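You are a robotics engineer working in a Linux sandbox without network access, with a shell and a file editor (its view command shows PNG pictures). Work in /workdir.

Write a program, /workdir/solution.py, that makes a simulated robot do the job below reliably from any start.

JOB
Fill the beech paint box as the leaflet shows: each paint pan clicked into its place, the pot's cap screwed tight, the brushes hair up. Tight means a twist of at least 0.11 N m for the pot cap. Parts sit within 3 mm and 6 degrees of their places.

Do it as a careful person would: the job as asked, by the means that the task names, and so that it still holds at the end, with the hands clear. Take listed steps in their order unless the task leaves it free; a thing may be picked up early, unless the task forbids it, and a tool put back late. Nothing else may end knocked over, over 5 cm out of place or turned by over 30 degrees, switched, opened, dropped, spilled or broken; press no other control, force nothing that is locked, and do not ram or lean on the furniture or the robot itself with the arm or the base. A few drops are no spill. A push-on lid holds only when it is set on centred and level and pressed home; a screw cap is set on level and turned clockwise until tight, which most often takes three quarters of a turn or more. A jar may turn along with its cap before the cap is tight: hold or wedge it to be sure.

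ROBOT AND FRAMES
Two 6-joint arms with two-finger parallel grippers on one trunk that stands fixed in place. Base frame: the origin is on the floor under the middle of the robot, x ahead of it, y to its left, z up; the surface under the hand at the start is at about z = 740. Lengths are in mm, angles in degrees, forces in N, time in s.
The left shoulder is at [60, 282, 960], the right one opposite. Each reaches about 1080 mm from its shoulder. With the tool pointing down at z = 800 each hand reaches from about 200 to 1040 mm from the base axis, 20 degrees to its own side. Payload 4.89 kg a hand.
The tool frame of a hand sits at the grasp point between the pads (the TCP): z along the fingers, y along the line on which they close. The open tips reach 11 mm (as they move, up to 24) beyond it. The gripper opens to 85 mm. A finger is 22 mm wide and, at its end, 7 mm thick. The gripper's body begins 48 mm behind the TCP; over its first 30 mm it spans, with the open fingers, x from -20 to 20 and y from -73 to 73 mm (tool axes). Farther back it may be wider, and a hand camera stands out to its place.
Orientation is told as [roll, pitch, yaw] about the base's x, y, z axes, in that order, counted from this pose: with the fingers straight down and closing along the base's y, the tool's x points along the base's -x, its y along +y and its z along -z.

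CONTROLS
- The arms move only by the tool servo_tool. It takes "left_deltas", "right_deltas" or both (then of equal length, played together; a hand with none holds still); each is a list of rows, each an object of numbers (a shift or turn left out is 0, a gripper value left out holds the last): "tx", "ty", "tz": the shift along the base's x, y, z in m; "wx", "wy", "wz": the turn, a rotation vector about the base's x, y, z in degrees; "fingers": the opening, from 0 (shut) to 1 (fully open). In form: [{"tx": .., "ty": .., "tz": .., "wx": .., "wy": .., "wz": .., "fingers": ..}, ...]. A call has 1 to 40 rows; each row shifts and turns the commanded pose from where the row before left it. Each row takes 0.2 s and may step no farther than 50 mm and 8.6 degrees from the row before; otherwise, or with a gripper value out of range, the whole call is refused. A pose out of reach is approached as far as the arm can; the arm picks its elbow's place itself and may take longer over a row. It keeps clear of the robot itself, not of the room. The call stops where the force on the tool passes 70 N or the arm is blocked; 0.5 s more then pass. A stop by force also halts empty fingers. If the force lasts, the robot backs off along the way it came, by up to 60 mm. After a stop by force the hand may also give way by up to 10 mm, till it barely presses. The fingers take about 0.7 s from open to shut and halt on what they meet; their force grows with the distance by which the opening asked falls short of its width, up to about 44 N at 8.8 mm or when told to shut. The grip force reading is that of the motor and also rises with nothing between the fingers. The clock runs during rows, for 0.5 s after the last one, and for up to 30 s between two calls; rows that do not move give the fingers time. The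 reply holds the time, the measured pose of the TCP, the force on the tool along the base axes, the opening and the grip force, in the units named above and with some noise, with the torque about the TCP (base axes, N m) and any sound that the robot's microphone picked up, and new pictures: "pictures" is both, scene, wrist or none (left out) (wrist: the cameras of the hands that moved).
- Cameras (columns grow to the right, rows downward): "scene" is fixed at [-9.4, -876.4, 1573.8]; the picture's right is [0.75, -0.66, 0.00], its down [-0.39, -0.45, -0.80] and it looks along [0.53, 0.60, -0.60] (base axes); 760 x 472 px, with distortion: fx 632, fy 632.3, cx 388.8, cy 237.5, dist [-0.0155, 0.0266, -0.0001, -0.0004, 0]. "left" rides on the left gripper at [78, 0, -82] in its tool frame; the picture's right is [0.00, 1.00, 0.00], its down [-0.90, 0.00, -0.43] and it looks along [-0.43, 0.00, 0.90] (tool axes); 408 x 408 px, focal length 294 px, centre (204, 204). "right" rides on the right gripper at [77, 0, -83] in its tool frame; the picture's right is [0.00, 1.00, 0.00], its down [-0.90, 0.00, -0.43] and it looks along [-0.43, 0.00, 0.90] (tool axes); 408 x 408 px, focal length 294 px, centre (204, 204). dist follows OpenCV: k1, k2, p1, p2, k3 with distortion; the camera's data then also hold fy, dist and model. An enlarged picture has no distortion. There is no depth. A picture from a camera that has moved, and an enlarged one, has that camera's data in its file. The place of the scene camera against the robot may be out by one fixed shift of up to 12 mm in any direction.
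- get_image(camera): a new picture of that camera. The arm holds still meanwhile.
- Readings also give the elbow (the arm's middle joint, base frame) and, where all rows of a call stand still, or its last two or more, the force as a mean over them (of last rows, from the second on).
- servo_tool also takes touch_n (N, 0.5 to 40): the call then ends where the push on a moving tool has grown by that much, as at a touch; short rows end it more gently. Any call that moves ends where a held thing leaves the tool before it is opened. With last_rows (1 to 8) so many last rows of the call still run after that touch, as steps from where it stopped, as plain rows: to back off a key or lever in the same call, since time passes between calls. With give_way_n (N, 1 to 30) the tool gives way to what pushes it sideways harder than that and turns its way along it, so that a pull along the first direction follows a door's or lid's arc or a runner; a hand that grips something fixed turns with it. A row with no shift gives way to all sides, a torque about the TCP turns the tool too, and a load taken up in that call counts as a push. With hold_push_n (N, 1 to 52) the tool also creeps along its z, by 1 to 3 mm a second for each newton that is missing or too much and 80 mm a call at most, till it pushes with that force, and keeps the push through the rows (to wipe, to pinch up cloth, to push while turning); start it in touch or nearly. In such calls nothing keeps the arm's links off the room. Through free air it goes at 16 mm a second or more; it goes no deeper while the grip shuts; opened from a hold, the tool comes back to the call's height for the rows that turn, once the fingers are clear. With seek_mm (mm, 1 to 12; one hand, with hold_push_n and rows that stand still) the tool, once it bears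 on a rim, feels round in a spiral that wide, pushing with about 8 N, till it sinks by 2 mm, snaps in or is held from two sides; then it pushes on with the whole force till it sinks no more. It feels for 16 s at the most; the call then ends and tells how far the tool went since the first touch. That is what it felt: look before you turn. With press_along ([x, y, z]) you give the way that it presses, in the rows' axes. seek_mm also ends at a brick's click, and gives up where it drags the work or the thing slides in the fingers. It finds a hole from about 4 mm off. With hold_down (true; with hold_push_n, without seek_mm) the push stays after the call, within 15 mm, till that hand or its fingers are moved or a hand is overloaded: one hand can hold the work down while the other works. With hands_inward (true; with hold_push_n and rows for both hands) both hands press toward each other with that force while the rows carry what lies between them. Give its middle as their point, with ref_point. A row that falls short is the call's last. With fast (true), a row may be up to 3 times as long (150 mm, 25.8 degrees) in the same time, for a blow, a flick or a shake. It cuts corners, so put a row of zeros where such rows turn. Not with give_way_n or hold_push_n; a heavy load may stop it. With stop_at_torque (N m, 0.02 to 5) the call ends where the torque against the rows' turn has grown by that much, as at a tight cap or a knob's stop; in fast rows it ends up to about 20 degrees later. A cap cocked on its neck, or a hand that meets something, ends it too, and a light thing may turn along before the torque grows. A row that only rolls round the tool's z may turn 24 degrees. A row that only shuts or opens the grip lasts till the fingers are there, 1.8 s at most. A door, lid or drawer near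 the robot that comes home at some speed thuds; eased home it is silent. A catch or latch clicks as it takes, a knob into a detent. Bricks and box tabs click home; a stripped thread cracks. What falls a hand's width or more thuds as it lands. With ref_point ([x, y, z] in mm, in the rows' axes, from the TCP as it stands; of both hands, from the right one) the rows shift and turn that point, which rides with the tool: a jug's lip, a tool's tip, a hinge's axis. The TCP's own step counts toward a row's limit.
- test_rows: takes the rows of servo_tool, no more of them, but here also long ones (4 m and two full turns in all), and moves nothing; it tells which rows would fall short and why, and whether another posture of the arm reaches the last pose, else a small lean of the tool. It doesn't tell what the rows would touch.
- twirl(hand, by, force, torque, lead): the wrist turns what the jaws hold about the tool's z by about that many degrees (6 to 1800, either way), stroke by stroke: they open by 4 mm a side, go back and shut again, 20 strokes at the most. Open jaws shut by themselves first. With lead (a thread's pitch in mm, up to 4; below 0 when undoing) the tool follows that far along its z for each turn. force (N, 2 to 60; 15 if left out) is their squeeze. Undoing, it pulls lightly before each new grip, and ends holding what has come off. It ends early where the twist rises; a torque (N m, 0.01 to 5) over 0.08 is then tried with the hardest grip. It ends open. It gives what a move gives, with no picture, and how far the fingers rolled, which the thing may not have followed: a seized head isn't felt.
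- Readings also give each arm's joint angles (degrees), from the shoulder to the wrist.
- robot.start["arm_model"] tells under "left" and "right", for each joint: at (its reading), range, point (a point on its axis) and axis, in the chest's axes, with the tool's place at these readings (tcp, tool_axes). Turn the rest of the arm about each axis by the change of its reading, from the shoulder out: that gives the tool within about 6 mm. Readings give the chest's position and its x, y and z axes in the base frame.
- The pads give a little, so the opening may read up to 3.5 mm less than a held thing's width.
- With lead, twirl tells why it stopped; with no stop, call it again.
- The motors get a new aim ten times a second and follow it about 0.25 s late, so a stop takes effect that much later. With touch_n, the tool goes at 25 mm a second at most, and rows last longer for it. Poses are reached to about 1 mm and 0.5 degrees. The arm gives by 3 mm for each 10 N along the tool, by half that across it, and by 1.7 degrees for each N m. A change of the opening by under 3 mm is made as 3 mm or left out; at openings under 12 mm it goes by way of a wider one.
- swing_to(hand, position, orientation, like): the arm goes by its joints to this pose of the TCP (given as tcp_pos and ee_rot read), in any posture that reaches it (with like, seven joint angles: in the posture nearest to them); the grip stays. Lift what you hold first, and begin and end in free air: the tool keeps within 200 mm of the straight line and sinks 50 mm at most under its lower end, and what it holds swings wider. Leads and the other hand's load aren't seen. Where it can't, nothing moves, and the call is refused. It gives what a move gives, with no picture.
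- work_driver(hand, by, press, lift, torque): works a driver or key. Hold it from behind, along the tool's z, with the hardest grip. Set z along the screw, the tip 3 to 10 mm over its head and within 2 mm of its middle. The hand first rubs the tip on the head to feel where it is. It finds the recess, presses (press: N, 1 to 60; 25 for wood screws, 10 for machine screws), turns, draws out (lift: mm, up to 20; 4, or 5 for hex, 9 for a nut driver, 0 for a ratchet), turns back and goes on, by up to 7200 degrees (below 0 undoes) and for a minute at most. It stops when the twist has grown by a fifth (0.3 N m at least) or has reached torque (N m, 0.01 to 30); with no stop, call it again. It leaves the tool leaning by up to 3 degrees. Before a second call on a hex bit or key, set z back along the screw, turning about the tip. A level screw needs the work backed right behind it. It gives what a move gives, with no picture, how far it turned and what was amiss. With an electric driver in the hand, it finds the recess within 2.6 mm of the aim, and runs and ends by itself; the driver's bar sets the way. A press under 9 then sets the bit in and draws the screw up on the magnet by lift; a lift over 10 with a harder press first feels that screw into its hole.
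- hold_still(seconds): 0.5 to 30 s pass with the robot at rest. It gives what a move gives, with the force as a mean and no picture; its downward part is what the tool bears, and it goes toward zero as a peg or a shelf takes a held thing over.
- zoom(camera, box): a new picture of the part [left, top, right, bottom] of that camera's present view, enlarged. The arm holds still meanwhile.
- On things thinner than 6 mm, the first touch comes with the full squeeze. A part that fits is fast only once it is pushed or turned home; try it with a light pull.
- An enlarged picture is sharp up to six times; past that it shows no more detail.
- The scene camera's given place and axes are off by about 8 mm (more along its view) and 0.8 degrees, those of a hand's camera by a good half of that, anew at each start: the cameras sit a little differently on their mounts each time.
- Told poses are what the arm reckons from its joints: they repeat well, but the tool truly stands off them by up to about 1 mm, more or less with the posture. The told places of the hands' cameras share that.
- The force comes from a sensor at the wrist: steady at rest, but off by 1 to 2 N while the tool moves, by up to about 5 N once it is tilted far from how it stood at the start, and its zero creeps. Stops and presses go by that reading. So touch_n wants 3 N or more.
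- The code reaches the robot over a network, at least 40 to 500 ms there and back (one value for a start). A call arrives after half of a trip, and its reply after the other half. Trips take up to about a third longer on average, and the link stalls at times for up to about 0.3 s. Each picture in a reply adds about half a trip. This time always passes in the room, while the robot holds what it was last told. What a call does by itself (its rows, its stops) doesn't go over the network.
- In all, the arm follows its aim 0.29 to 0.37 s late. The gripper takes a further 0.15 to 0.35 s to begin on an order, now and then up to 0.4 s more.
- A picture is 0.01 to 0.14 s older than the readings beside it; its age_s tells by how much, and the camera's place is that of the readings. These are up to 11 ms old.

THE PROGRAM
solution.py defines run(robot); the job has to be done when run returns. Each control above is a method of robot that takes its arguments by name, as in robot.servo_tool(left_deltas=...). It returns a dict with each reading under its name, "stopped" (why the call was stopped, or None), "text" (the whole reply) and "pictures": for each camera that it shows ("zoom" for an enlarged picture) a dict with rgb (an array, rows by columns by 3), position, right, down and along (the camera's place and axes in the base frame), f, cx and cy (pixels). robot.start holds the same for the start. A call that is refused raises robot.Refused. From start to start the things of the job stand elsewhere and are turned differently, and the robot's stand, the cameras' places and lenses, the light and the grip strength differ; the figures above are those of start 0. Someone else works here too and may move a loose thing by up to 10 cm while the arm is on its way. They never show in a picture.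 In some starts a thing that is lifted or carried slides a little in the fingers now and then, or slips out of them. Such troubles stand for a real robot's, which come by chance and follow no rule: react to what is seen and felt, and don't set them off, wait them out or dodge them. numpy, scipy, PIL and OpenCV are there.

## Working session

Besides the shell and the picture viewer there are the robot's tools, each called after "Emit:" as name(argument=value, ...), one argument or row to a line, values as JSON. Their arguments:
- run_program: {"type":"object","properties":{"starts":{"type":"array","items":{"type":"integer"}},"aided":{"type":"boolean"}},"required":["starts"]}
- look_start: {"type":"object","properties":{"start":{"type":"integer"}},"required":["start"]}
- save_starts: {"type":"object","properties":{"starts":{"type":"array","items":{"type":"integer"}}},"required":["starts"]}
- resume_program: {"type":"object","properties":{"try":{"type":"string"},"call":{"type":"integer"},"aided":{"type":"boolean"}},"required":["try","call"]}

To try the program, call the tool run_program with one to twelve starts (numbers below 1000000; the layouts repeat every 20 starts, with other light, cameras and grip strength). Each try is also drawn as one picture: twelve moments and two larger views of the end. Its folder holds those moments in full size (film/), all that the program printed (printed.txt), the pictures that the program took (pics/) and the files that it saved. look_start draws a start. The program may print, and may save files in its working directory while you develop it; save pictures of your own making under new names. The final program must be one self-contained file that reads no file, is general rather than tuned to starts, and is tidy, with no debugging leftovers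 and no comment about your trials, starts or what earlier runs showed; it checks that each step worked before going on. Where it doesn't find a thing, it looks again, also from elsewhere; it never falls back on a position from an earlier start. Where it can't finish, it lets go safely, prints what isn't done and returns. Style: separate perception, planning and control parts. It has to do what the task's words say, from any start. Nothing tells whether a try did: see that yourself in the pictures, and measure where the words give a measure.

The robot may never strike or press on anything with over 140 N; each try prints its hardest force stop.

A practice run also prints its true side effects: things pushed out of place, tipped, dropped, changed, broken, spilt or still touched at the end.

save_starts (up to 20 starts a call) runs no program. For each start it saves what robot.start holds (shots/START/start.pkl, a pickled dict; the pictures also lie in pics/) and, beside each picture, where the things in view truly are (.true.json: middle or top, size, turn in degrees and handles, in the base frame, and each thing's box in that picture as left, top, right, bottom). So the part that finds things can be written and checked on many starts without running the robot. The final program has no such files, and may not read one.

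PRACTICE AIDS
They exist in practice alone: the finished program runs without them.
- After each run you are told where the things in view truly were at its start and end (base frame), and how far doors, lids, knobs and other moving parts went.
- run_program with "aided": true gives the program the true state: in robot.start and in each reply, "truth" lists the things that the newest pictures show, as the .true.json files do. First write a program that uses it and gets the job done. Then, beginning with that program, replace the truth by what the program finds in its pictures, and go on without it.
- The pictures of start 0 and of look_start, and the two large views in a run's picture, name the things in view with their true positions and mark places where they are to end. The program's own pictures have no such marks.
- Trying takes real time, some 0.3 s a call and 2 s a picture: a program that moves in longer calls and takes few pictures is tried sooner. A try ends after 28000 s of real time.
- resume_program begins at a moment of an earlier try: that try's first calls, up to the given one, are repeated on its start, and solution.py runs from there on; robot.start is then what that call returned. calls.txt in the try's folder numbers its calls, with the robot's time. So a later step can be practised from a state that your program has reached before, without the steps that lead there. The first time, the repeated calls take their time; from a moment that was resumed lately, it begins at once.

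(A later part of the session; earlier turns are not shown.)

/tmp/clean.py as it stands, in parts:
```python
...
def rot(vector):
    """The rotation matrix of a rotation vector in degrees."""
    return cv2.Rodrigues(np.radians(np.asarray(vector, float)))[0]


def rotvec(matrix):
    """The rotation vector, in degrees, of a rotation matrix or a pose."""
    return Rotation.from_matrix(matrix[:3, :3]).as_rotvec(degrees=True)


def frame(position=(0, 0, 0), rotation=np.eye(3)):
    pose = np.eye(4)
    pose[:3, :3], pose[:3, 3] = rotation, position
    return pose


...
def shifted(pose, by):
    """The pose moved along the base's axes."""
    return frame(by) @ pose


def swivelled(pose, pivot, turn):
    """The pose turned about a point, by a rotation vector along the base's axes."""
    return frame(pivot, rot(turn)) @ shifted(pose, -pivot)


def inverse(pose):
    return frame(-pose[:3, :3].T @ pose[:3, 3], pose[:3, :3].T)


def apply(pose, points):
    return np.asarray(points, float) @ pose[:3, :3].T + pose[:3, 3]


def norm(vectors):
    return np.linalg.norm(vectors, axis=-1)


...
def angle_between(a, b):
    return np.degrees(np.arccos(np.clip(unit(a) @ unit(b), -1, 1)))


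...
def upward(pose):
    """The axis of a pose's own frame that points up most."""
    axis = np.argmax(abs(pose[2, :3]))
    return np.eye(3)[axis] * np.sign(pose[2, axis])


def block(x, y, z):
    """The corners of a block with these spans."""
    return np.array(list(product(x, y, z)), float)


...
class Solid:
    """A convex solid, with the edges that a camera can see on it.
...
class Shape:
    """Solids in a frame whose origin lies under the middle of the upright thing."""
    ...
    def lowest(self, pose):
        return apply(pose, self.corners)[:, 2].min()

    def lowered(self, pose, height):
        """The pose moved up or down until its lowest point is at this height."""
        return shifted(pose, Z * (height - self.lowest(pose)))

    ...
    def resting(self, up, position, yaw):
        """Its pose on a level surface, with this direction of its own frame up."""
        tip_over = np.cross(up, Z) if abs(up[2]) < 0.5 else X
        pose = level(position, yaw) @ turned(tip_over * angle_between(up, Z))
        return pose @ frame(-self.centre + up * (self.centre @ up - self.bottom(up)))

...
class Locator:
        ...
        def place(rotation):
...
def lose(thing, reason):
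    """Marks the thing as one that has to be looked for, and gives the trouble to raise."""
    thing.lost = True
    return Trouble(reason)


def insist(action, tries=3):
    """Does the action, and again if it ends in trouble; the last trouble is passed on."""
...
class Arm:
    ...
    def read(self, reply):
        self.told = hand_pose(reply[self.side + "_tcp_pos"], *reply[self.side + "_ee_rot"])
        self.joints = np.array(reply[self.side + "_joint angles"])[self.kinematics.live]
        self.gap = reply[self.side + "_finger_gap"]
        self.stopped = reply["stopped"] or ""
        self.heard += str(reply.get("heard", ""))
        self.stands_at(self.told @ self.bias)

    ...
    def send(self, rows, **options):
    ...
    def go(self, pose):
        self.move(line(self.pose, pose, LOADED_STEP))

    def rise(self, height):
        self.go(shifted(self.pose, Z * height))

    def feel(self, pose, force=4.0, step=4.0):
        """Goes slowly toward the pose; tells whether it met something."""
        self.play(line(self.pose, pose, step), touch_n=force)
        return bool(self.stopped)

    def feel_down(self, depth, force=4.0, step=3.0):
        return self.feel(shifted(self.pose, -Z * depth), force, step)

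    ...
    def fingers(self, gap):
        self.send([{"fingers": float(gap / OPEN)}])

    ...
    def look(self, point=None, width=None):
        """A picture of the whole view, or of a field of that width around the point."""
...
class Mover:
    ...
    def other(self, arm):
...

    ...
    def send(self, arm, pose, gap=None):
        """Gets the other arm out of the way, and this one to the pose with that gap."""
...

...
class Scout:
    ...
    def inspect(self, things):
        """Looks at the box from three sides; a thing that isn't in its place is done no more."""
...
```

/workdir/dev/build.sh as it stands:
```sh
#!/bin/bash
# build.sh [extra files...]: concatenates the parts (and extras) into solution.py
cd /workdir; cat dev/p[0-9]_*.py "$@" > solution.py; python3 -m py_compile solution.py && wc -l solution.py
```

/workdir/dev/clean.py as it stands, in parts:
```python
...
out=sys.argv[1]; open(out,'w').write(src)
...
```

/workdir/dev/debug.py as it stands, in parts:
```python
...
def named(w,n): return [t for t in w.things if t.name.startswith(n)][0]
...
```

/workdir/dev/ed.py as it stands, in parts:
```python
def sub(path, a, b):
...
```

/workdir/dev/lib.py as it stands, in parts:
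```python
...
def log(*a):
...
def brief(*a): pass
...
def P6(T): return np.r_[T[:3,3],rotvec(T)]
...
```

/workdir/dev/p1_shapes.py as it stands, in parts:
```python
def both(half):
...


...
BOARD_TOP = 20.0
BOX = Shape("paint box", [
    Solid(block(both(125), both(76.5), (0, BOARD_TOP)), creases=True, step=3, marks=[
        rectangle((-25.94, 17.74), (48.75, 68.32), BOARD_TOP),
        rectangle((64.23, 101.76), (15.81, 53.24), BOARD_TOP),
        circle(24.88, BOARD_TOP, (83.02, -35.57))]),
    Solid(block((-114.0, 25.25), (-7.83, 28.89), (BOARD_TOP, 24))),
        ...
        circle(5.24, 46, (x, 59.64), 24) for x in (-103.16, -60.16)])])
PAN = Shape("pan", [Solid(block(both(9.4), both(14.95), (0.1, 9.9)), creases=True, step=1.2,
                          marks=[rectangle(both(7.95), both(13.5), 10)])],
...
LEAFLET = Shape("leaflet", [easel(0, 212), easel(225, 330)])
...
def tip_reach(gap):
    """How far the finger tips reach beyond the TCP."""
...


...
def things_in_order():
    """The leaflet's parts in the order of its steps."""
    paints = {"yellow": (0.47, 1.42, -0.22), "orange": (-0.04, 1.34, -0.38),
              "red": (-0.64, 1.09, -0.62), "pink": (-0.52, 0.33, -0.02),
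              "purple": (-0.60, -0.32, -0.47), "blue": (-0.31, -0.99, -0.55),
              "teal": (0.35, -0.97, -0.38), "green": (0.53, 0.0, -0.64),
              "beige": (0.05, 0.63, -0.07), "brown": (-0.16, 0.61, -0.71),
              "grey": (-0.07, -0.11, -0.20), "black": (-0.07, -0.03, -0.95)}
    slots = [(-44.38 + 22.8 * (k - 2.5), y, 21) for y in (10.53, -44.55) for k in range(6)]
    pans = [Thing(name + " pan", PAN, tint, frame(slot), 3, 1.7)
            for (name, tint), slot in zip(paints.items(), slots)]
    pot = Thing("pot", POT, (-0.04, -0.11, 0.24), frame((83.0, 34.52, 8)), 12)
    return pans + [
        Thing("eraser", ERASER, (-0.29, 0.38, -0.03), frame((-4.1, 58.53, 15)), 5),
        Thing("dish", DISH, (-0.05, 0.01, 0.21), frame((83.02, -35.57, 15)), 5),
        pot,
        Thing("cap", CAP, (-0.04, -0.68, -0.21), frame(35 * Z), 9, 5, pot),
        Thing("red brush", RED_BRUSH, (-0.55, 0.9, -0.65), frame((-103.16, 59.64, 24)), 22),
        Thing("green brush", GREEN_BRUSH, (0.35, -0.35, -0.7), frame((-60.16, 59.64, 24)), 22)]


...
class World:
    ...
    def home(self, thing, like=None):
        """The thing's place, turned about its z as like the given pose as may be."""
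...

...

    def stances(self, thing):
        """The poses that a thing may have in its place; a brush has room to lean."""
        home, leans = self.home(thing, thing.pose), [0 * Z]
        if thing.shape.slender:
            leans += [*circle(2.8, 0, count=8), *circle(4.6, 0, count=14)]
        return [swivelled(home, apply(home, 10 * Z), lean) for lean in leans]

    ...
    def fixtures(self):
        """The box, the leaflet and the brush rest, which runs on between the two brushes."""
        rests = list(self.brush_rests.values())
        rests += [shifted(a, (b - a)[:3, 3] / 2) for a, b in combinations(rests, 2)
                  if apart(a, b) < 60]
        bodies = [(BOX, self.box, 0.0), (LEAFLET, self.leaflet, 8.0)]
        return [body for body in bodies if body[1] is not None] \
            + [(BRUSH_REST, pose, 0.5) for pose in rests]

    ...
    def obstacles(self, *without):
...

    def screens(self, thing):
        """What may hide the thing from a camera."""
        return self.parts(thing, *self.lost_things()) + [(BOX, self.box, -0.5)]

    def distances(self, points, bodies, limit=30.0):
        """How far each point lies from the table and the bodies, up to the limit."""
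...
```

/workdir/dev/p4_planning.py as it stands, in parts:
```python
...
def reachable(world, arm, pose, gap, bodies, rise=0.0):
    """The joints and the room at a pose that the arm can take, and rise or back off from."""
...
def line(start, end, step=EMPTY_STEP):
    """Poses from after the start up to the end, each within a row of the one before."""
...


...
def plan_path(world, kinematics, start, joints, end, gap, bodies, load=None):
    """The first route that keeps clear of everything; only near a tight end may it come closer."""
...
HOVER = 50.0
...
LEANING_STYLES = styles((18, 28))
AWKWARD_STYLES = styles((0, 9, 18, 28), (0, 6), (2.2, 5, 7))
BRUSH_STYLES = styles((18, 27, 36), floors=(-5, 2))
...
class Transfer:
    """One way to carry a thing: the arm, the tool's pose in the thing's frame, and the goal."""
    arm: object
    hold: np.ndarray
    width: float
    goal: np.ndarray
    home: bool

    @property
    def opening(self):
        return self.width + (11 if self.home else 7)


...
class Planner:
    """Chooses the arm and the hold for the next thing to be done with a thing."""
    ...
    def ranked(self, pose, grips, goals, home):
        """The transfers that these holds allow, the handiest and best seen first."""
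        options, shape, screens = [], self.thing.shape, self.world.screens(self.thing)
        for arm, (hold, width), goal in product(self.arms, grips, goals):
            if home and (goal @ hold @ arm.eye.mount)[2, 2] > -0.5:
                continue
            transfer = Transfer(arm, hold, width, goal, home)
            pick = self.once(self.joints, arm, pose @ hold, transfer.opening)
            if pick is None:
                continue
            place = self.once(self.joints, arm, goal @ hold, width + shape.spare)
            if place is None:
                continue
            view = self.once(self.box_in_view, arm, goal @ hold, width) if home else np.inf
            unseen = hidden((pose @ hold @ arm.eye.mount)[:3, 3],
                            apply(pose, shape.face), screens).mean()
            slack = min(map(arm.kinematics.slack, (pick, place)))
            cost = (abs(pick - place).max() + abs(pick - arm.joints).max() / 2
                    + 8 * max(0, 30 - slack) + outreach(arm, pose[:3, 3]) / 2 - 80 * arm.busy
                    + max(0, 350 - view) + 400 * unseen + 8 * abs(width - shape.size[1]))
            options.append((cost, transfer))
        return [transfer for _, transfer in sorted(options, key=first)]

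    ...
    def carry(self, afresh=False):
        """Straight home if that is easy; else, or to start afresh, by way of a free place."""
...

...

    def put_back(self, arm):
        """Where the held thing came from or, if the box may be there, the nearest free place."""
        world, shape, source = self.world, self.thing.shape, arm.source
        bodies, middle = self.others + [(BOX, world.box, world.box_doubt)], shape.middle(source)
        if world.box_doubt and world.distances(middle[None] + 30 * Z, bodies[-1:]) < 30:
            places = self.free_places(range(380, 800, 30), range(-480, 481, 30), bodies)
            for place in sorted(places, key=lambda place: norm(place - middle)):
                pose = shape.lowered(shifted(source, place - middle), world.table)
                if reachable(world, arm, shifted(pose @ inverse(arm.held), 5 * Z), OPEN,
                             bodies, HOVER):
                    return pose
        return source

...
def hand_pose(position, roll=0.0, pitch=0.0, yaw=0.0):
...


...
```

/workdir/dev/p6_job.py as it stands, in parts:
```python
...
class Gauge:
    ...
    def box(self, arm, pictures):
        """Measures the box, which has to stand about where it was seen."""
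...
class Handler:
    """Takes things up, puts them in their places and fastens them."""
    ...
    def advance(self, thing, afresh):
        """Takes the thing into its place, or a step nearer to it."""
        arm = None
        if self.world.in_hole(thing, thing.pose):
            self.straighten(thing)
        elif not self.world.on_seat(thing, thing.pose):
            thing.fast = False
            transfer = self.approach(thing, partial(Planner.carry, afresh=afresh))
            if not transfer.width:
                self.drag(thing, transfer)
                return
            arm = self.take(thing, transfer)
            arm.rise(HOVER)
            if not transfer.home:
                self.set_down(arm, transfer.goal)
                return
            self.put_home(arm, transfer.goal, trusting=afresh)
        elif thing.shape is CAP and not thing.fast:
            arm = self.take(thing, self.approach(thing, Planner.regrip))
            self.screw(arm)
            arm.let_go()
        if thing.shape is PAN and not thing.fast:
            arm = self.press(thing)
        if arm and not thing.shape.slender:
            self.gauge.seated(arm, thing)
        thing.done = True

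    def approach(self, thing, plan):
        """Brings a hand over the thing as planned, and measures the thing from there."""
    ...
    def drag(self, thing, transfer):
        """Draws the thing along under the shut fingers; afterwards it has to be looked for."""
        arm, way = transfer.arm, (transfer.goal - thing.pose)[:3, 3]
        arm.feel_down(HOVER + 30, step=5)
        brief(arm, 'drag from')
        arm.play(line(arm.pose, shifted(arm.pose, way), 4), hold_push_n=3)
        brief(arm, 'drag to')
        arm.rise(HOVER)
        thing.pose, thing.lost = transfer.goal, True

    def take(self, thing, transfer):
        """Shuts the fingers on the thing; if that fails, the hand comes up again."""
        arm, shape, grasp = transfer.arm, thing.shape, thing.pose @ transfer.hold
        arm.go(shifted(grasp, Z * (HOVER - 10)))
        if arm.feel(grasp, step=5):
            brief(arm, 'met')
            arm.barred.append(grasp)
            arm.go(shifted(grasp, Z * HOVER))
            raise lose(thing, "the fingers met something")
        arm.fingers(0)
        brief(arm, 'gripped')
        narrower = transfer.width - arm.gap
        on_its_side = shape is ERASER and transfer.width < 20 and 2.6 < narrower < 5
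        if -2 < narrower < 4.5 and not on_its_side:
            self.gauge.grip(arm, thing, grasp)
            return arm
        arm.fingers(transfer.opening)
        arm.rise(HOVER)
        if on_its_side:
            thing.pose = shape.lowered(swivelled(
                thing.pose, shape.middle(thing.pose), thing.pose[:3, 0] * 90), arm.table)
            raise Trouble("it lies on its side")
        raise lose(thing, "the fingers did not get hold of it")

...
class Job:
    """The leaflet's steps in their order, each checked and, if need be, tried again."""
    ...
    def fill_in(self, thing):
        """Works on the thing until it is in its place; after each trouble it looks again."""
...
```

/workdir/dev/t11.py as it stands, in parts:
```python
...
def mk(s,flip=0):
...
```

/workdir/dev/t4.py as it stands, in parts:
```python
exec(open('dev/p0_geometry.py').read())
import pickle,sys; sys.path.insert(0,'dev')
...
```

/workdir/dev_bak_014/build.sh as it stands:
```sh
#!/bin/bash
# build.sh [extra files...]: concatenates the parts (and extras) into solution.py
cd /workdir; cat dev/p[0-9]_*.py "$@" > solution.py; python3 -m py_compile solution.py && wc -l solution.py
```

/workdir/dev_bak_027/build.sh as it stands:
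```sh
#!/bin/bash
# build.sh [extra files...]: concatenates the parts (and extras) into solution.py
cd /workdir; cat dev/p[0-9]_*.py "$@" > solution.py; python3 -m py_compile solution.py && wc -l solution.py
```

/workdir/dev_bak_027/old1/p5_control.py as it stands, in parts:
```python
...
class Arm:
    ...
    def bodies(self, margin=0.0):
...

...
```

View /workdir/viz/f116.png

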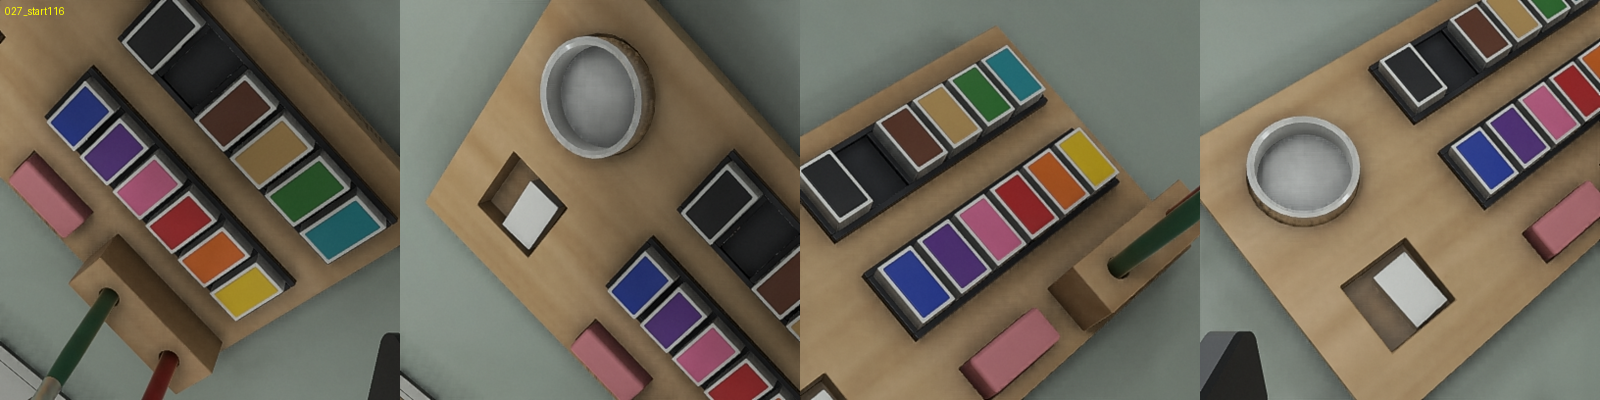

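```bash
cd /workdir; cat > dev/e.py <<'EOF'
from ed import sub
sub('p0_geometry.py','''PAN = Shape("pan", [''','''POCKET = frame((83.0, 34.52, 8))    # the middle of the floor of the pot's pocket
HOLLOW_BOX = Shape("paint box with the pot's pocket, taken a little wide", BOX.solids[1:] + [
    Solid(block(x, y, (0, top))) for x, y, top in (
        (both(125), both(76.5), POCKET[2, 3]),
        ((-125, 62.7), both(76.5), BOARD_TOP), ((103.3, 125), both(76.5), BOARD_TOP),
        (both(125), (-76.5, 14.3), BOARD_TOP), (both(125), (54.7, 76.5), BOARD_TOP))])
PAN = Shape("pan", [''')
sub('p1_shapes.py','(-0.04, -0.11, 0.24), frame((83.0, 34.52, 8)), 12)','(-0.04, -0.11, 0.24), POCKET, 12)')
sub('p1_shapes.py','bodies = [(BOX, self.box, 0.0), (LEAFLET','bodies = [(HOLLOW_BOX, self.box, 0.0), (LEAFLET')
sub('p1_shapes.py','+ [(BOX, self.box, -0.5)]','+ [(HOLLOW_BOX, self.box, -0.5)]')
sub('p1_shapes.py','''    def stances(self, thing):''','''    def in_pocket(self, thing, pose):
        """Whether this is the pose of a pan that lies about flat down in the pot's pocket."""
        pose = inverse(self.box @ POCKET) @ pose
        return thing.shape is PAN and abs(pose[2, 2]) > 0.75 and PAN.lowest(pose) < 4 \\
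            and abs(PAN.middle(pose)[:2]).max() < 18

    def centred(self, pan):
        """The nearest pose of a pan in the middle of the pot's pocket, square to its walls."""
        poses = [self.box @ POCKET @ PAN.resting(upward(pan.pose), (0, 0, 0), yaw)
                 for yaw in range(0, 360, 90)]
        return min(poses, key=lambda pose: norm(rotvec(pose @ inverse(pan.pose))))

    def stances(self, thing):''')
sub('p4_planning.py','(0, 6), (2.2, 5, 7))','(0, 6), (2.2, 5, 7, 13))')
sub('p4_planning.py','''    width: float
    goal: np.ndarray
    home: bool

    @property
    def opening(self):
        return self.width + (11 if self.home else 7)
''','''    width: float
    opening: float
    goal: np.ndarray
    home: bool
''')
sub('p4_planning.py','''self.world.screens(self.thing)
        for arm, (hold, width), goal''','''self.world.screens(self.thing)
        play = 2.2 if self.world.in_pocket(self.thing, pose) else 11 if home else 7
        for arm, (hold, width), goal''')
sub('p4_planning.py','Transfer(arm, hold, width, goal, home)','Transfer(arm, hold, width, width + play, goal, home)')
sub('p4_planning.py','''    def put_back(self, arm):
        """Where the held thing came from or, if the box may be there, the nearest free place."""''','''    def centring(self):
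        """A pose of the shut fingers over a pan in the pot's pocket, in line with it."""
        pose = self.thing.pose
        above = PAN.middle(pose) + Z * (tip_reach(0) + 20)
        yaw = np.degrees(np.arctan2(pose[1, 1], pose[0, 1]))
        grips = [(inverse(pose) @ hand_pose(above, yaw=yaw + turn), 0) for turn in (0, 180)]
        return next(iter(self.ranked(pose, grips, [self.world.centred(self.thing)], False)), None)

    def put_back(self, arm):
        """Where the held thing came from or, if the box is in the way, the nearest free place."""''')
sub('p4_planning.py','''        if world.box_doubt and world.distances(middle[None] + 30 * Z, bodies[-1:]) < 30:
''','''        if world.box_doubt and world.distances(middle[None] + 30 * Z, bodies[-1:]) < 30 \\
                or world.in_pocket(self.thing, source):
''')
sub('p6_job.py','''            thing.fast = False
            transfer = self.approach(thing, partial(Planner.carry, afresh=afresh))
            if not transfer.width:
                self.drag(thing, transfer)
                return
''','''            thing.fast = False
            if self.world.in_pocket(thing, thing.pose):
                self.centre(thing)
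            transfer = self.approach(thing, partial(Planner.carry, afresh=afresh))
            if not transfer.width:
                self.drag(thing, transfer)
                thing.lost = True
                return
''')
sub('p6_job.py','''        """Draws the thing along under the shut fingers; afterwards it has to be looked for."""
        arm, way = transfer.arm, (transfer.goal - thing.pose)[:3, 3]
        arm.feel_down(HOVER + 30, step=5)
        brief(arm, 'drag from')
        arm.play(line(arm.pose, shifted(arm.pose, way), 4), hold_push_n=3)
        brief(arm, 'drag to')
        arm.rise(HOVER)
        thing.pose, thing.lost = transfer.goal, True
''','''        """Draws the thing along to its goal under the shut fingers."""
        arm, middle = transfer.arm, thing.shape.middle(thing.pose)
        way = (thing.shape.middle(transfer.goal) - middle) * [1, 1, 0]
        turn = rotvec(transfer.goal @ inverse(thing.pose)) * Z
        arm.go(shifted(thing.pose @ transfer.hold, Z * (HOVER - 10)))
        arm.feel_down(HOVER + 20, step=5)
        brief(arm, 'drag from')
        arm.play(line(arm.pose, shifted(swivelled(arm.pose, middle, turn), way), 4), hold_push_n=3)
        brief(arm, 'drag to')
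        arm.rise(HOVER)
        thing.pose = transfer.goal

    def centre(self, pan):
        """Draws a pan in the pot's pocket to its middle, where the fingers fit in beside it."""
        for _ in range(4):
            transfer = self.approach(pan, Planner.centring)
            self.gauge.box(transfer.arm, [transfer.arm.look()])
            goal = self.world.centred(pan)
            miss = inverse(goal) @ pan.pose
            log('off centre', P6(miss))
            if abs(miss[0, 3]) < 0.6 and abs(miss[1, 3]) < 2 and norm(rotvec(miss)) < 2:
                return
            self.drag(pan, replace(transfer, goal=goal))
''')
sub('p6_job.py','''        arm.go(shifted(grasp, Z * (HOVER - 10)))
        if arm.feel(grasp, step=5):
''','''        aim = grasp @ frame(-Y * arm.eye.middle)
        arm.go(shifted(aim, Z * (HOVER - 10)))
        if arm.feel(aim, step=5):
''')
EOF
cd dev && python3 e.py && cd .. && python3 dev/clean.py /tmp/clean_test.py
cat > dev/t80.py <<'EOF'
src=open('dev/t11.py').read().split("if __name__")[0]; exec(src)
for s in eval(sys.argv[1]):
    w,arms=mk(s); out=[]
    for t in w.things[:6]: t.pose=w.home(t); t.done=True
    t=w.things[6]
    for up in (Z,-Z):
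        for yaw in (0,90):
            t.pose=w.box@POCKET@PAN.resting(up,(0.4,0.4,0),yaw+1); t0=time.time()
            c=Planner(w,arms,t).centring(); m=Planner(w,arms,t).carry()
            out.append(f"{up[2]:.0f}/{yaw}: {c and c.arm.side[0]} {m and (m.arm.side[0],round(m.width),round(m.opening),m.home,round(angle_between((t.pose@m.hold)[:3,2],-Z)))} t{time.time()-t0:.0f}")
    print(s,' | '.join(out),flush=True)
EOF
(timeout 550 python3 dev/t80.py "range(0,20,2)" > /tmp/a.txt 2>&1 &) ; timeout 550 python3 dev/t80.py "range(1,20,2)" > /tmp/b.txt 2>&1; sleep 5; cat /tmp/a.txt /tmp/b.txt
```

```text
python3.13: can't open file '/workdir/dev/dev/t80.py': [Errno 2] No such file or directory
python3.13: can't open file '/workdir/dev/dev/t80.py': [Errno 2] No such file or directoryTraceback (most recent call last):
  File "/workdir/dev/e.py", line 2, in <module>
    sub('p0_geometry.py','''PAN = Shape("pan", [''','''POCKET = frame((83.0, 34.52, 8))    # the middle of the floor of the pot's pocket
    ~~~^^^^^^^^^^^^^^^^^^^^^^^^^^^^^^^^^^^^^^^^^^^^^^^^^^^^^^^^^^^^^^^^^^^^^^^^^^^^^^^^^^^^^^^^^^^^^^^^^^^^^^^^^^^^^^^^^^^^^^^^^^^^^^^^^
    HOLLOW_BOX = Shape("paint box with the pot's pocket, taken a little wide", BOX.solids[1:] + [
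    ^^^^^^^^^^^^^^^^^^^^^^^^^^^^^^^^^^^^^^^^^^^^^^^^^^^^^^^^^^^^^^^^^^^^^^^^^^^^^^^^^^^^^^^^^^^^^
    ...<3 lines>...
            (both(125), (-76.5, 14.3), BOARD_TOP), (both(125), (54.7, 76.5), BOARD_TOP))])
            ^^^^^^^^^^^^^^^^^^^^^^^^^^^^^^^^^^^^^^^^^^^^^^^^^^^^^^^^^^^^^^^^^^^^^^^^^^^^^^
    PAN = Shape("pan", [''')
    ^^^^^^^^^^^^^^^^^^^^^^^^
  File "/workdir/dev/ed.py", line 3, in sub
    s=open(path).read(); assert s.count(a)==1,(path,a,s.count(a)); open(path,'w').write(s.replace(a,b))
                                ^^^^^^^^^^^^^
AssertionError: ('/workdir/dev/p0_geometry.py', 'PAN = Shape("pan", [', 0)
bash: dev/t80.py: No such file or directory
```

```bash
cd /workdir; grep -n 'PAN = Shape' dev/p[0-9]_*.py; tail -5 dev/p0_geometry.py; head -5 dev/p1_shapes.py; grep -c "" dev/p0_geometry.py; diff -q dev/p0_geometry.py dev_bak_027/p0_geometry.py; grep -n 'PAN =' dev/p[0-9]_*.py
```

```text
dev/p1_shapes.py:34:PAN = Shape("pan", [Solid(block(both(9.4), both(14.95), (0.1, 9.9)), creases=True, step=1.2,
            pose = pose @ turned(Z * np.degrees(np.arctan2(pose[2, 1], pose[2, 0])))
        up = pose[:3, :3] @ upward(pose)
        if np.radians(angle_between(up, Z)) * self.radius < 1.2:
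            pose = swivelled(pose, self.middle(pose), turn_between(up, Z))
        return pose


def both(half):
    return -half, half

254
dev/p1_shapes.py:34:PAN = Shape("pan", [Solid(block(both(9.4), both(14.95), (0.1, 9.9)), creases=True, step=1.2,
```

```bash
cd /workdir; sed -i "s/sub('p0_geometry.py'/sub('p1_shapes.py'/" dev/e.py; (cd dev && python3 e.py) && python3 dev/clean.py /tmp/clean_test.py
cat > dev/t80.py <<'EOF'
src=open('dev/t11.py').read().split("if __name__")[0]; exec(src)
for s in eval(sys.argv[1]):
    w,arms=mk(s); out=[]
    for t in w.things[:6]: t.pose=w.home(t); t.done=True
    t=w.things[6]
    for up in (Z,-Z):
        for yaw in (0,90):
            t.pose=w.box@POCKET@PAN.resting(up,(0.4,0.4,0),yaw+1); t0=time.time()
            c=Planner(w,arms,t).centring(); m=Planner(w,arms,t).carry()
            out.append(f"{up[2]:.0f}/{yaw}: {c and c.arm.side[0]} {m and (m.arm.side[0],round(m.width),round(m.opening),m.home,round(angle_between((t.pose@m.hold)[:3,2],-Z)))} t{time.time()-t0:.0f}")
    print(s,' | '.join(out),flush=True)
EOF
(timeout 550 python3 dev/t80.py "range(0,20,2)" > /tmp/a.txt 2>&1 &) ; timeout 550 python3 dev/t80.py "range(1,20,2)" > /tmp/b.txt 2>&1; sleep 5; cat /tmp/a.txt /tmp/b.txt
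```

```text
2509 lines
0 1/0: l ('l', 19, 21, False, 0) t5 | 1/90: l ('l', 19, 21, False, 0) t5 | -1/0: l ('l', 19, 21, False, 0) t12 | -1/90: l ('l', 19, 21, False, 0) t12
2 1/0: r ('r', 19, 21, False, 0) t4 | 1/90: r ('r', 19, 21, False, 0) t4 | -1/0: r ('r', 19, 21, False, 0) t12 | -1/90: r ('r', 19, 21, False, 0) t11
4 1/0: l ('l', 19, 21, False, 0) t4 | 1/90: l ('l', 19, 21, False, 0) t4 | -1/0: l ('l', 19, 21, False, 0) t14 | -1/90: l ('l', 19, 21, False, 0) t14
6 1/0: l ('l', 19, 21, False, 0) t5 | 1/90: l ('l', 19, 21, False, 0) t5 | -1/0: l ('l', 19, 21, False, 0) t14 | -1/90: l ('l', 19, 21, False, 0) t14
8 1/0: r ('r', 19, 21, False, 0) t5 | 1/90: r ('r', 19, 21, False, 0) t5 | -1/0: r ('r', 19, 21, False, 0) t13 | -1/90: r ('r', 19, 21, False, 0) t13
10 1/0: r ('r', 19, 21, False, 0) t5 | 1/90: r ('r', 19, 21, False, 0) t4 | -1/0: r ('r', 19, 21, False, 0) t13 | -1/90: r ('r', 19, 21, False, 0) t13
12 1/0: l ('l', 19, 21, False, 0) t4 | 1/90: l ('l', 19, 21, False, 0) t4 | -1/0: l ('l', 19, 21, False, 0) t12 | -1/90: l ('l', 19, 21, False, 0) t12
14 1/0: r ('r', 19, 21, False, 0) t4 | 1/90: r ('r', 19, 21, False, 0) t4 | -1/0: r ('r', 19, 21, False, 0) t11 | -1/90: r ('r', 19, 21, False, 0) t11
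16 1/0: l ('l', 19, 21, False, 0) t5 | 1/90: l ('l', 19, 21, False, 0) t5 | -1/0: l ('l', 19, 21, False, 0) t12 | -1/90: l ('l', 19, 21, False, 0) t11
18 1/0: r ('r', 19, 21, False, 0) t5 | 1/90: r ('r', 19, 21, False, 0) t5 | -1/0: r ('r', 19, 21, False, 0) t12 | -1/90: r ('r', 19, 21, False, 0) t12
1 1/0: r ('r', 19, 21, False, 0) t4 | 1/90: r ('r', 19, 21, False, 0) t4 | -1/0: r ('r', 19, 21, False, 0) t11 | -1/90: r ('r', 19, 21, False, 0) t11
3 1/0: r ('r', 19, 21, False, 0) t5 | 1/90: r ('r', 19, 21, False, 0) t5 | -1/0: r ('r', 19, 21, False, 0) t14 | -1/90: r ('r', 19, 21, False, 0) t14
5 1/0: r ('r', 19, 21, False, 0) t5 | 1/90: r ('r', 19, 21, False, 0) t5 | -1/0: r ('r', 19, 21, False, 0) t14 | -1/90: r ('r', 19, 21, False, 0) t15
7 1/0: l ('l', 19, 21, False, 0) t5 | 1/90: l ('l', 19, 21, False, 0) t5 | -1/0: l ('l', 19, 21, False, 0) t14 | -1/90: l ('l', 19, 21, False, 0) t14
9 1/0: l ('l', 19, 21, False, 0) t4 | 1/90: l ('l', 19, 21, False, 0) t4 | -1/0: l ('l', 19, 21, False, 0) t11 | -1/90: l ('l', 19, 21, False, 0) t11
11 1/0: l ('l', 19, 21, False, 0) t5 | 1/90: l ('l', 19, 21, False, 0) t5 | -1/0: l ('l', 19, 21, False, 0) t15 | -1/90: l ('l', 19, 21, False, 0) t14
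13 1/0: r ('r', 19, 21, False, 0) t4 | 1/90: r ('r', 19, 21, False, 0) t4 | -1/0: r ('r', 19, 21, False, 0) t11 | -1/90: r ('r', 19, 21, False, 0) t11
15 1/0: r ('r', 19, 21, False, 0) t4 | 1/90: r ('r', 19, 21, False, 0) t4 | -1/0: r ('r', 19, 21, False, 0) t10 | -1/90: r ('r', 19, 21, False, 0) t10
17 1/0: r ('r', 19, 21, False, 0) t4 | 1/90: r ('r', 19, 21, False, 0) t4 | -1/0: r ('r', 19, 21, False, 0) t13 | -1/90: r ('r', 19, 21, False, 0) t13
19 1/0: l ('l', 19, 21, False, 0) t4 | 1/90: l ('l', 19, 21, False, 0) t4 | -1/0: l ('l', 19, 21, False, 0) t12 | -1/90: l ('l', 19, 21, False, 0) t12
```

```bash
cd /workdir; cat > dev/exp8.py <<'EOF'

_put=Handler.put_home; DROPPED=set(); RNG=[]
def _put2(self,arm,goal,trusting):
    thing,w=arm.thing,self.world
    if not RNG: RNG.append(np.random.default_rng(int(w.box[0,3]*100)))
    rng=RNG[0]
    if thing.name not in DROPPED and thing.shape is PAN:
        DROPPED.add(thing.name); big=rng.uniform()<.5; other=self.mover.other(arm)
        for k in range(120):
            tilt=rng.uniform(55,100) if big and k<90 else rng.uniform(0,25)
            R=rot(Z*rng.uniform(-180,180))@arm.pose[:3,:3]@rot(Y*tilt*rng.choice([-1,1]))
            mid=apply(w.box@POCKET,(*rng.uniform(-7,7,2),rng.uniform(30,50) if tilt<45 else 45+k*.7))
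            p=frame(mid-R@PAN.middle(arm.held),R)
            if reachable(w,arm,p,60,w.obstacles(thing)) and plan_path(w,arm.kinematics,arm.pose,arm.joints,p,arm.gap,w.obstacles(thing)+arm.neighbour,arm.load):
                self.mover.send(arm,p); arm.thing=None; arm.fingers(min(85,arm.gap+25)); arm.send([{}]*3)
                thing.pose=thing.shape.lowered(thing.pose,arm.table); log('DROP',thing.name,round(tilt),p[:3,3])
                raise lose(thing,'it was let fall for practice')
    _put(self,arm,goal,trusting)
Handler.put_home=_put2
def _fill_box(self):
    insist(self.scout.survey); pans=[named(self.world,n) for n in ('yellow','blue','beige','brown','grey','black')]
    for thing in pans:
        TAG[0]=thing.name; self.fill_in(thing)
        if not thing.done: break
    self.scout.inspect([t for t in pans if t.done]); print('done:',[t.name for t in pans if t.done])
    for t in self.world.things: t.done=True
Job.fill_box=_fill_box
EOF
dev/build.sh dev/debug.py dev/exp8.py
```

```text
2650 solution.py
```

Emit:
run_program(
  starts=[60,61],
  aided=true,
)

```text
start 60: the program ran to its end; ended at 1660 s after 879 calls; force stops 7, the hardest at 113 N; side effects: none; picture: runs/028_start60/film.png
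truly, at the start (base frame, mm): beech paint box middle [682.0, 7.0, 763.0], turned 101.0 degrees; red paintbrush middle [752.0, -280.0, 756.0], turned -176.0 degrees; green paintbrush middle [801.0, -273.0, 756.0], turned 8.0 degrees; mixing dish middle [656.0, -218.0, 748.0], turned -136.0 degrees; square water pot middle [884.0, -345.0, 762.0], turned 105.0 degrees; block eraser middle [572.0, -172.0, 748.0], turned 151.0 degrees; yellow paint pan middle [846.0, 403.0, 745.0], turned 40.0 degrees; orange paint pan middle [778.0, 237.0, 745.0], turned 154.0 degrees; red paint pan middle [849.0, 102.0, 745.0], turned 100.0 degrees; pink paint pan middle [561.0, 240.0, 745.0], turned 120.0 degrees; purple paint pan middle [717.0, 228.0, 745.0], turned -91.0 degrees; blue paint pan middle [778.0, 305.0, 745.0], turned -109.0 degrees; teal paint pan middle [563.0, 421.0, 745.0], turned -152.0 degrees; green paint pan middle [922.0, 288.0, 745.0], turned 117.0 degrees; beige paint pan middle [639.0, 231.0, 745.0], turned 33.0 degrees; brown paint pan middle [816.0, -19.0, 745.0], turned -4.0 degrees
truly, at the end (base frame, mm): beech paint box middle [628.0, 16.0, 763.0], turned 118.0 degrees; red paintbrush middle [752.0, -280.0, 756.0], turned -176.0 degrees; green paintbrush middle [801.0, -273.0, 756.0], turned 8.0 degrees; mixing dish middle [656.0, -218.0, 748.0], turned -136.0 degrees; square water pot middle [884.0, -345.0, 762.0], turned 105.0 degrees; block eraser middle [572.0, -172.0, 748.0], turned 151.0 degrees; yellow paint pan middle [667.0, -78.0, 766.0], turned -62.0 degrees; orange paint pan middle [778.0, 237.0, 745.0], turned 154.0 degrees; red paint pan middle [849.0, 102.0, 745.0], turned 100.0 degrees; pink paint pan middle [561.0, 240.0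, 745.0], turned 120.0 degrees; purple paint pan middle [717.0, 228.0, 745.0], turned -91.0 degrees; blue paint pan middle [561.0, 67.0, 753.0], turned 117.0 degrees; teal paint pan middle [563.0, 421.0, 745.0], turned -152.0 degrees; green paint pan middle [922.0, 288.0, 745.0], turned 117.0 degrees; beige paint pan middle [639.0, 231.0, 745.0], turned 33.0 degrees; brown paint pan middle [816.0, -19.0, 745.0], turned -4.0 degrees
The yellow pan: it was let fall for practice.
The yellow pan: it is not where it was.
The blue pan: it was let fall for practice.
The blue pan: the arm did not get where it was sent.
The blue pan: the box is not where it was.
The blue pan: it is nowhere to be seen.
The blue pan: it is nowhere to be seen.
done: ['yellow pan']
The paint box is filled.
VmHWM: 272936 kB cpu 613.84458398 clock 1660.2 pics 385

start 61: the program ran to its end; ended at 2084 s after 1145 calls; force stops 4, the hardest at 110 N; side effects: none; picture: runs/028_start61/film.png
truly, at the start (base frame, mm): beech paint box middle [682.0, -60.0, 763.0], turned -89.0 degrees; red paintbrush middle [690.0, -356.0, 756.0], turned -157.0 degrees; green paintbrush middle [734.0, -334.0, 756.0], turned 27.0 degrees; mixing dish middle [569.0, -272.0, 748.0], turned 158.0 degrees; square water pot middle [582.0, -357.0, 762.0], turned 91.0 degrees; block eraser middle [699.0, -518.0, 748.0], turned 75.0 degrees; yellow paint pan middle [785.0, 401.0, 745.0], turned 142.0 degrees; orange paint pan middle [721.0, 360.0, 745.0], turned -139.0 degrees; red paint pan middle [722.0, 225.0, 745.0], turned -90.0 degrees; pink paint pan middle [938.0, 156.0, 745.0], turned -111.0 degrees; purple paint pan middle [551.0, 241.0, 745.0], turned 113.0 degrees; blue paint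 pan middle [660.0, -247.0, 745.0], turned 90.0 degrees; teal paint pan middle [655.0, 101.0, 745.0], turned -86.0 degrees; green paint pan middle [453.0, 83.0, 745.0], turned -141.0 degrees; beige paint pan middle [712.0, 125.0, 745.0], turned -29.0 degrees; brown paint pan middle [724.0, -242.0, 745.0], turned -73.0 degrees
truly, at the end (base frame, mm): beech paint box middle [663.0, -73.0, 763.0], turned -97.0 degrees; red paintbrush middle [690.0, -356.0, 756.0], turned -157.0 degrees; green paintbrush middle [734.0, -334.0, 756.0], turned 27.0 degrees; mixing dish middle [569.0, -272.0, 748.0], turned 158.0 degrees; square water pot middle [582.0, -357.0, 762.0], turned 91.0 degrees; block eraser middle [699.0, -518.0, 748.0], turned 75.0 degrees; yellow paint pan middle [686.0, 26.0, 766.0], turned 83.0 degrees; orange paint pan middle [721.0, 360.0, 745.0], turned -139.0 degrees; red paint pan middle [722.0, 225.0, 745.0], turned -90.0 degrees; pink paint pan middle [938.0, 156.0, 745.0], turned -111.0 degrees; purple paint pan middle [551.0, 241.0, 745.0], turned 113.0 degrees; blue paint pan middle [672.0, -87.0, 766.0], turned -97.0 degrees; teal paint pan middle [655.0, 101.0, 745.0], turned -86.0 degrees; green paint pan middle [453.0, 83.0, 745.0], turned -141.0 degrees; beige paint pan middle [626.0, -12.0, 766.0], turned -97.0 degrees; brown paint pan middle [685.0, -160.0, 753.0], turned 87.0 degrees
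The yellow pan: it was let fall for practice.
The blue pan: it was let fall for practice.
The beige pan: it was let fall for practice.
The brown pan: it was let fall for practice.
The brown pan: it is nowhere to be seen.
The brown pan: the box is not where it was.
The brown pan: the fingers met something.
The brown pan: the fingers did not get hold of it.
The brown pan: it is nowhere to be seen.
done: ['yellow pan', 'blue pan', 'beige pan']
The paint box is filled.
VmHWM: 273428 kB cpu 707.567215074 clock 2083.5 pics 490
```

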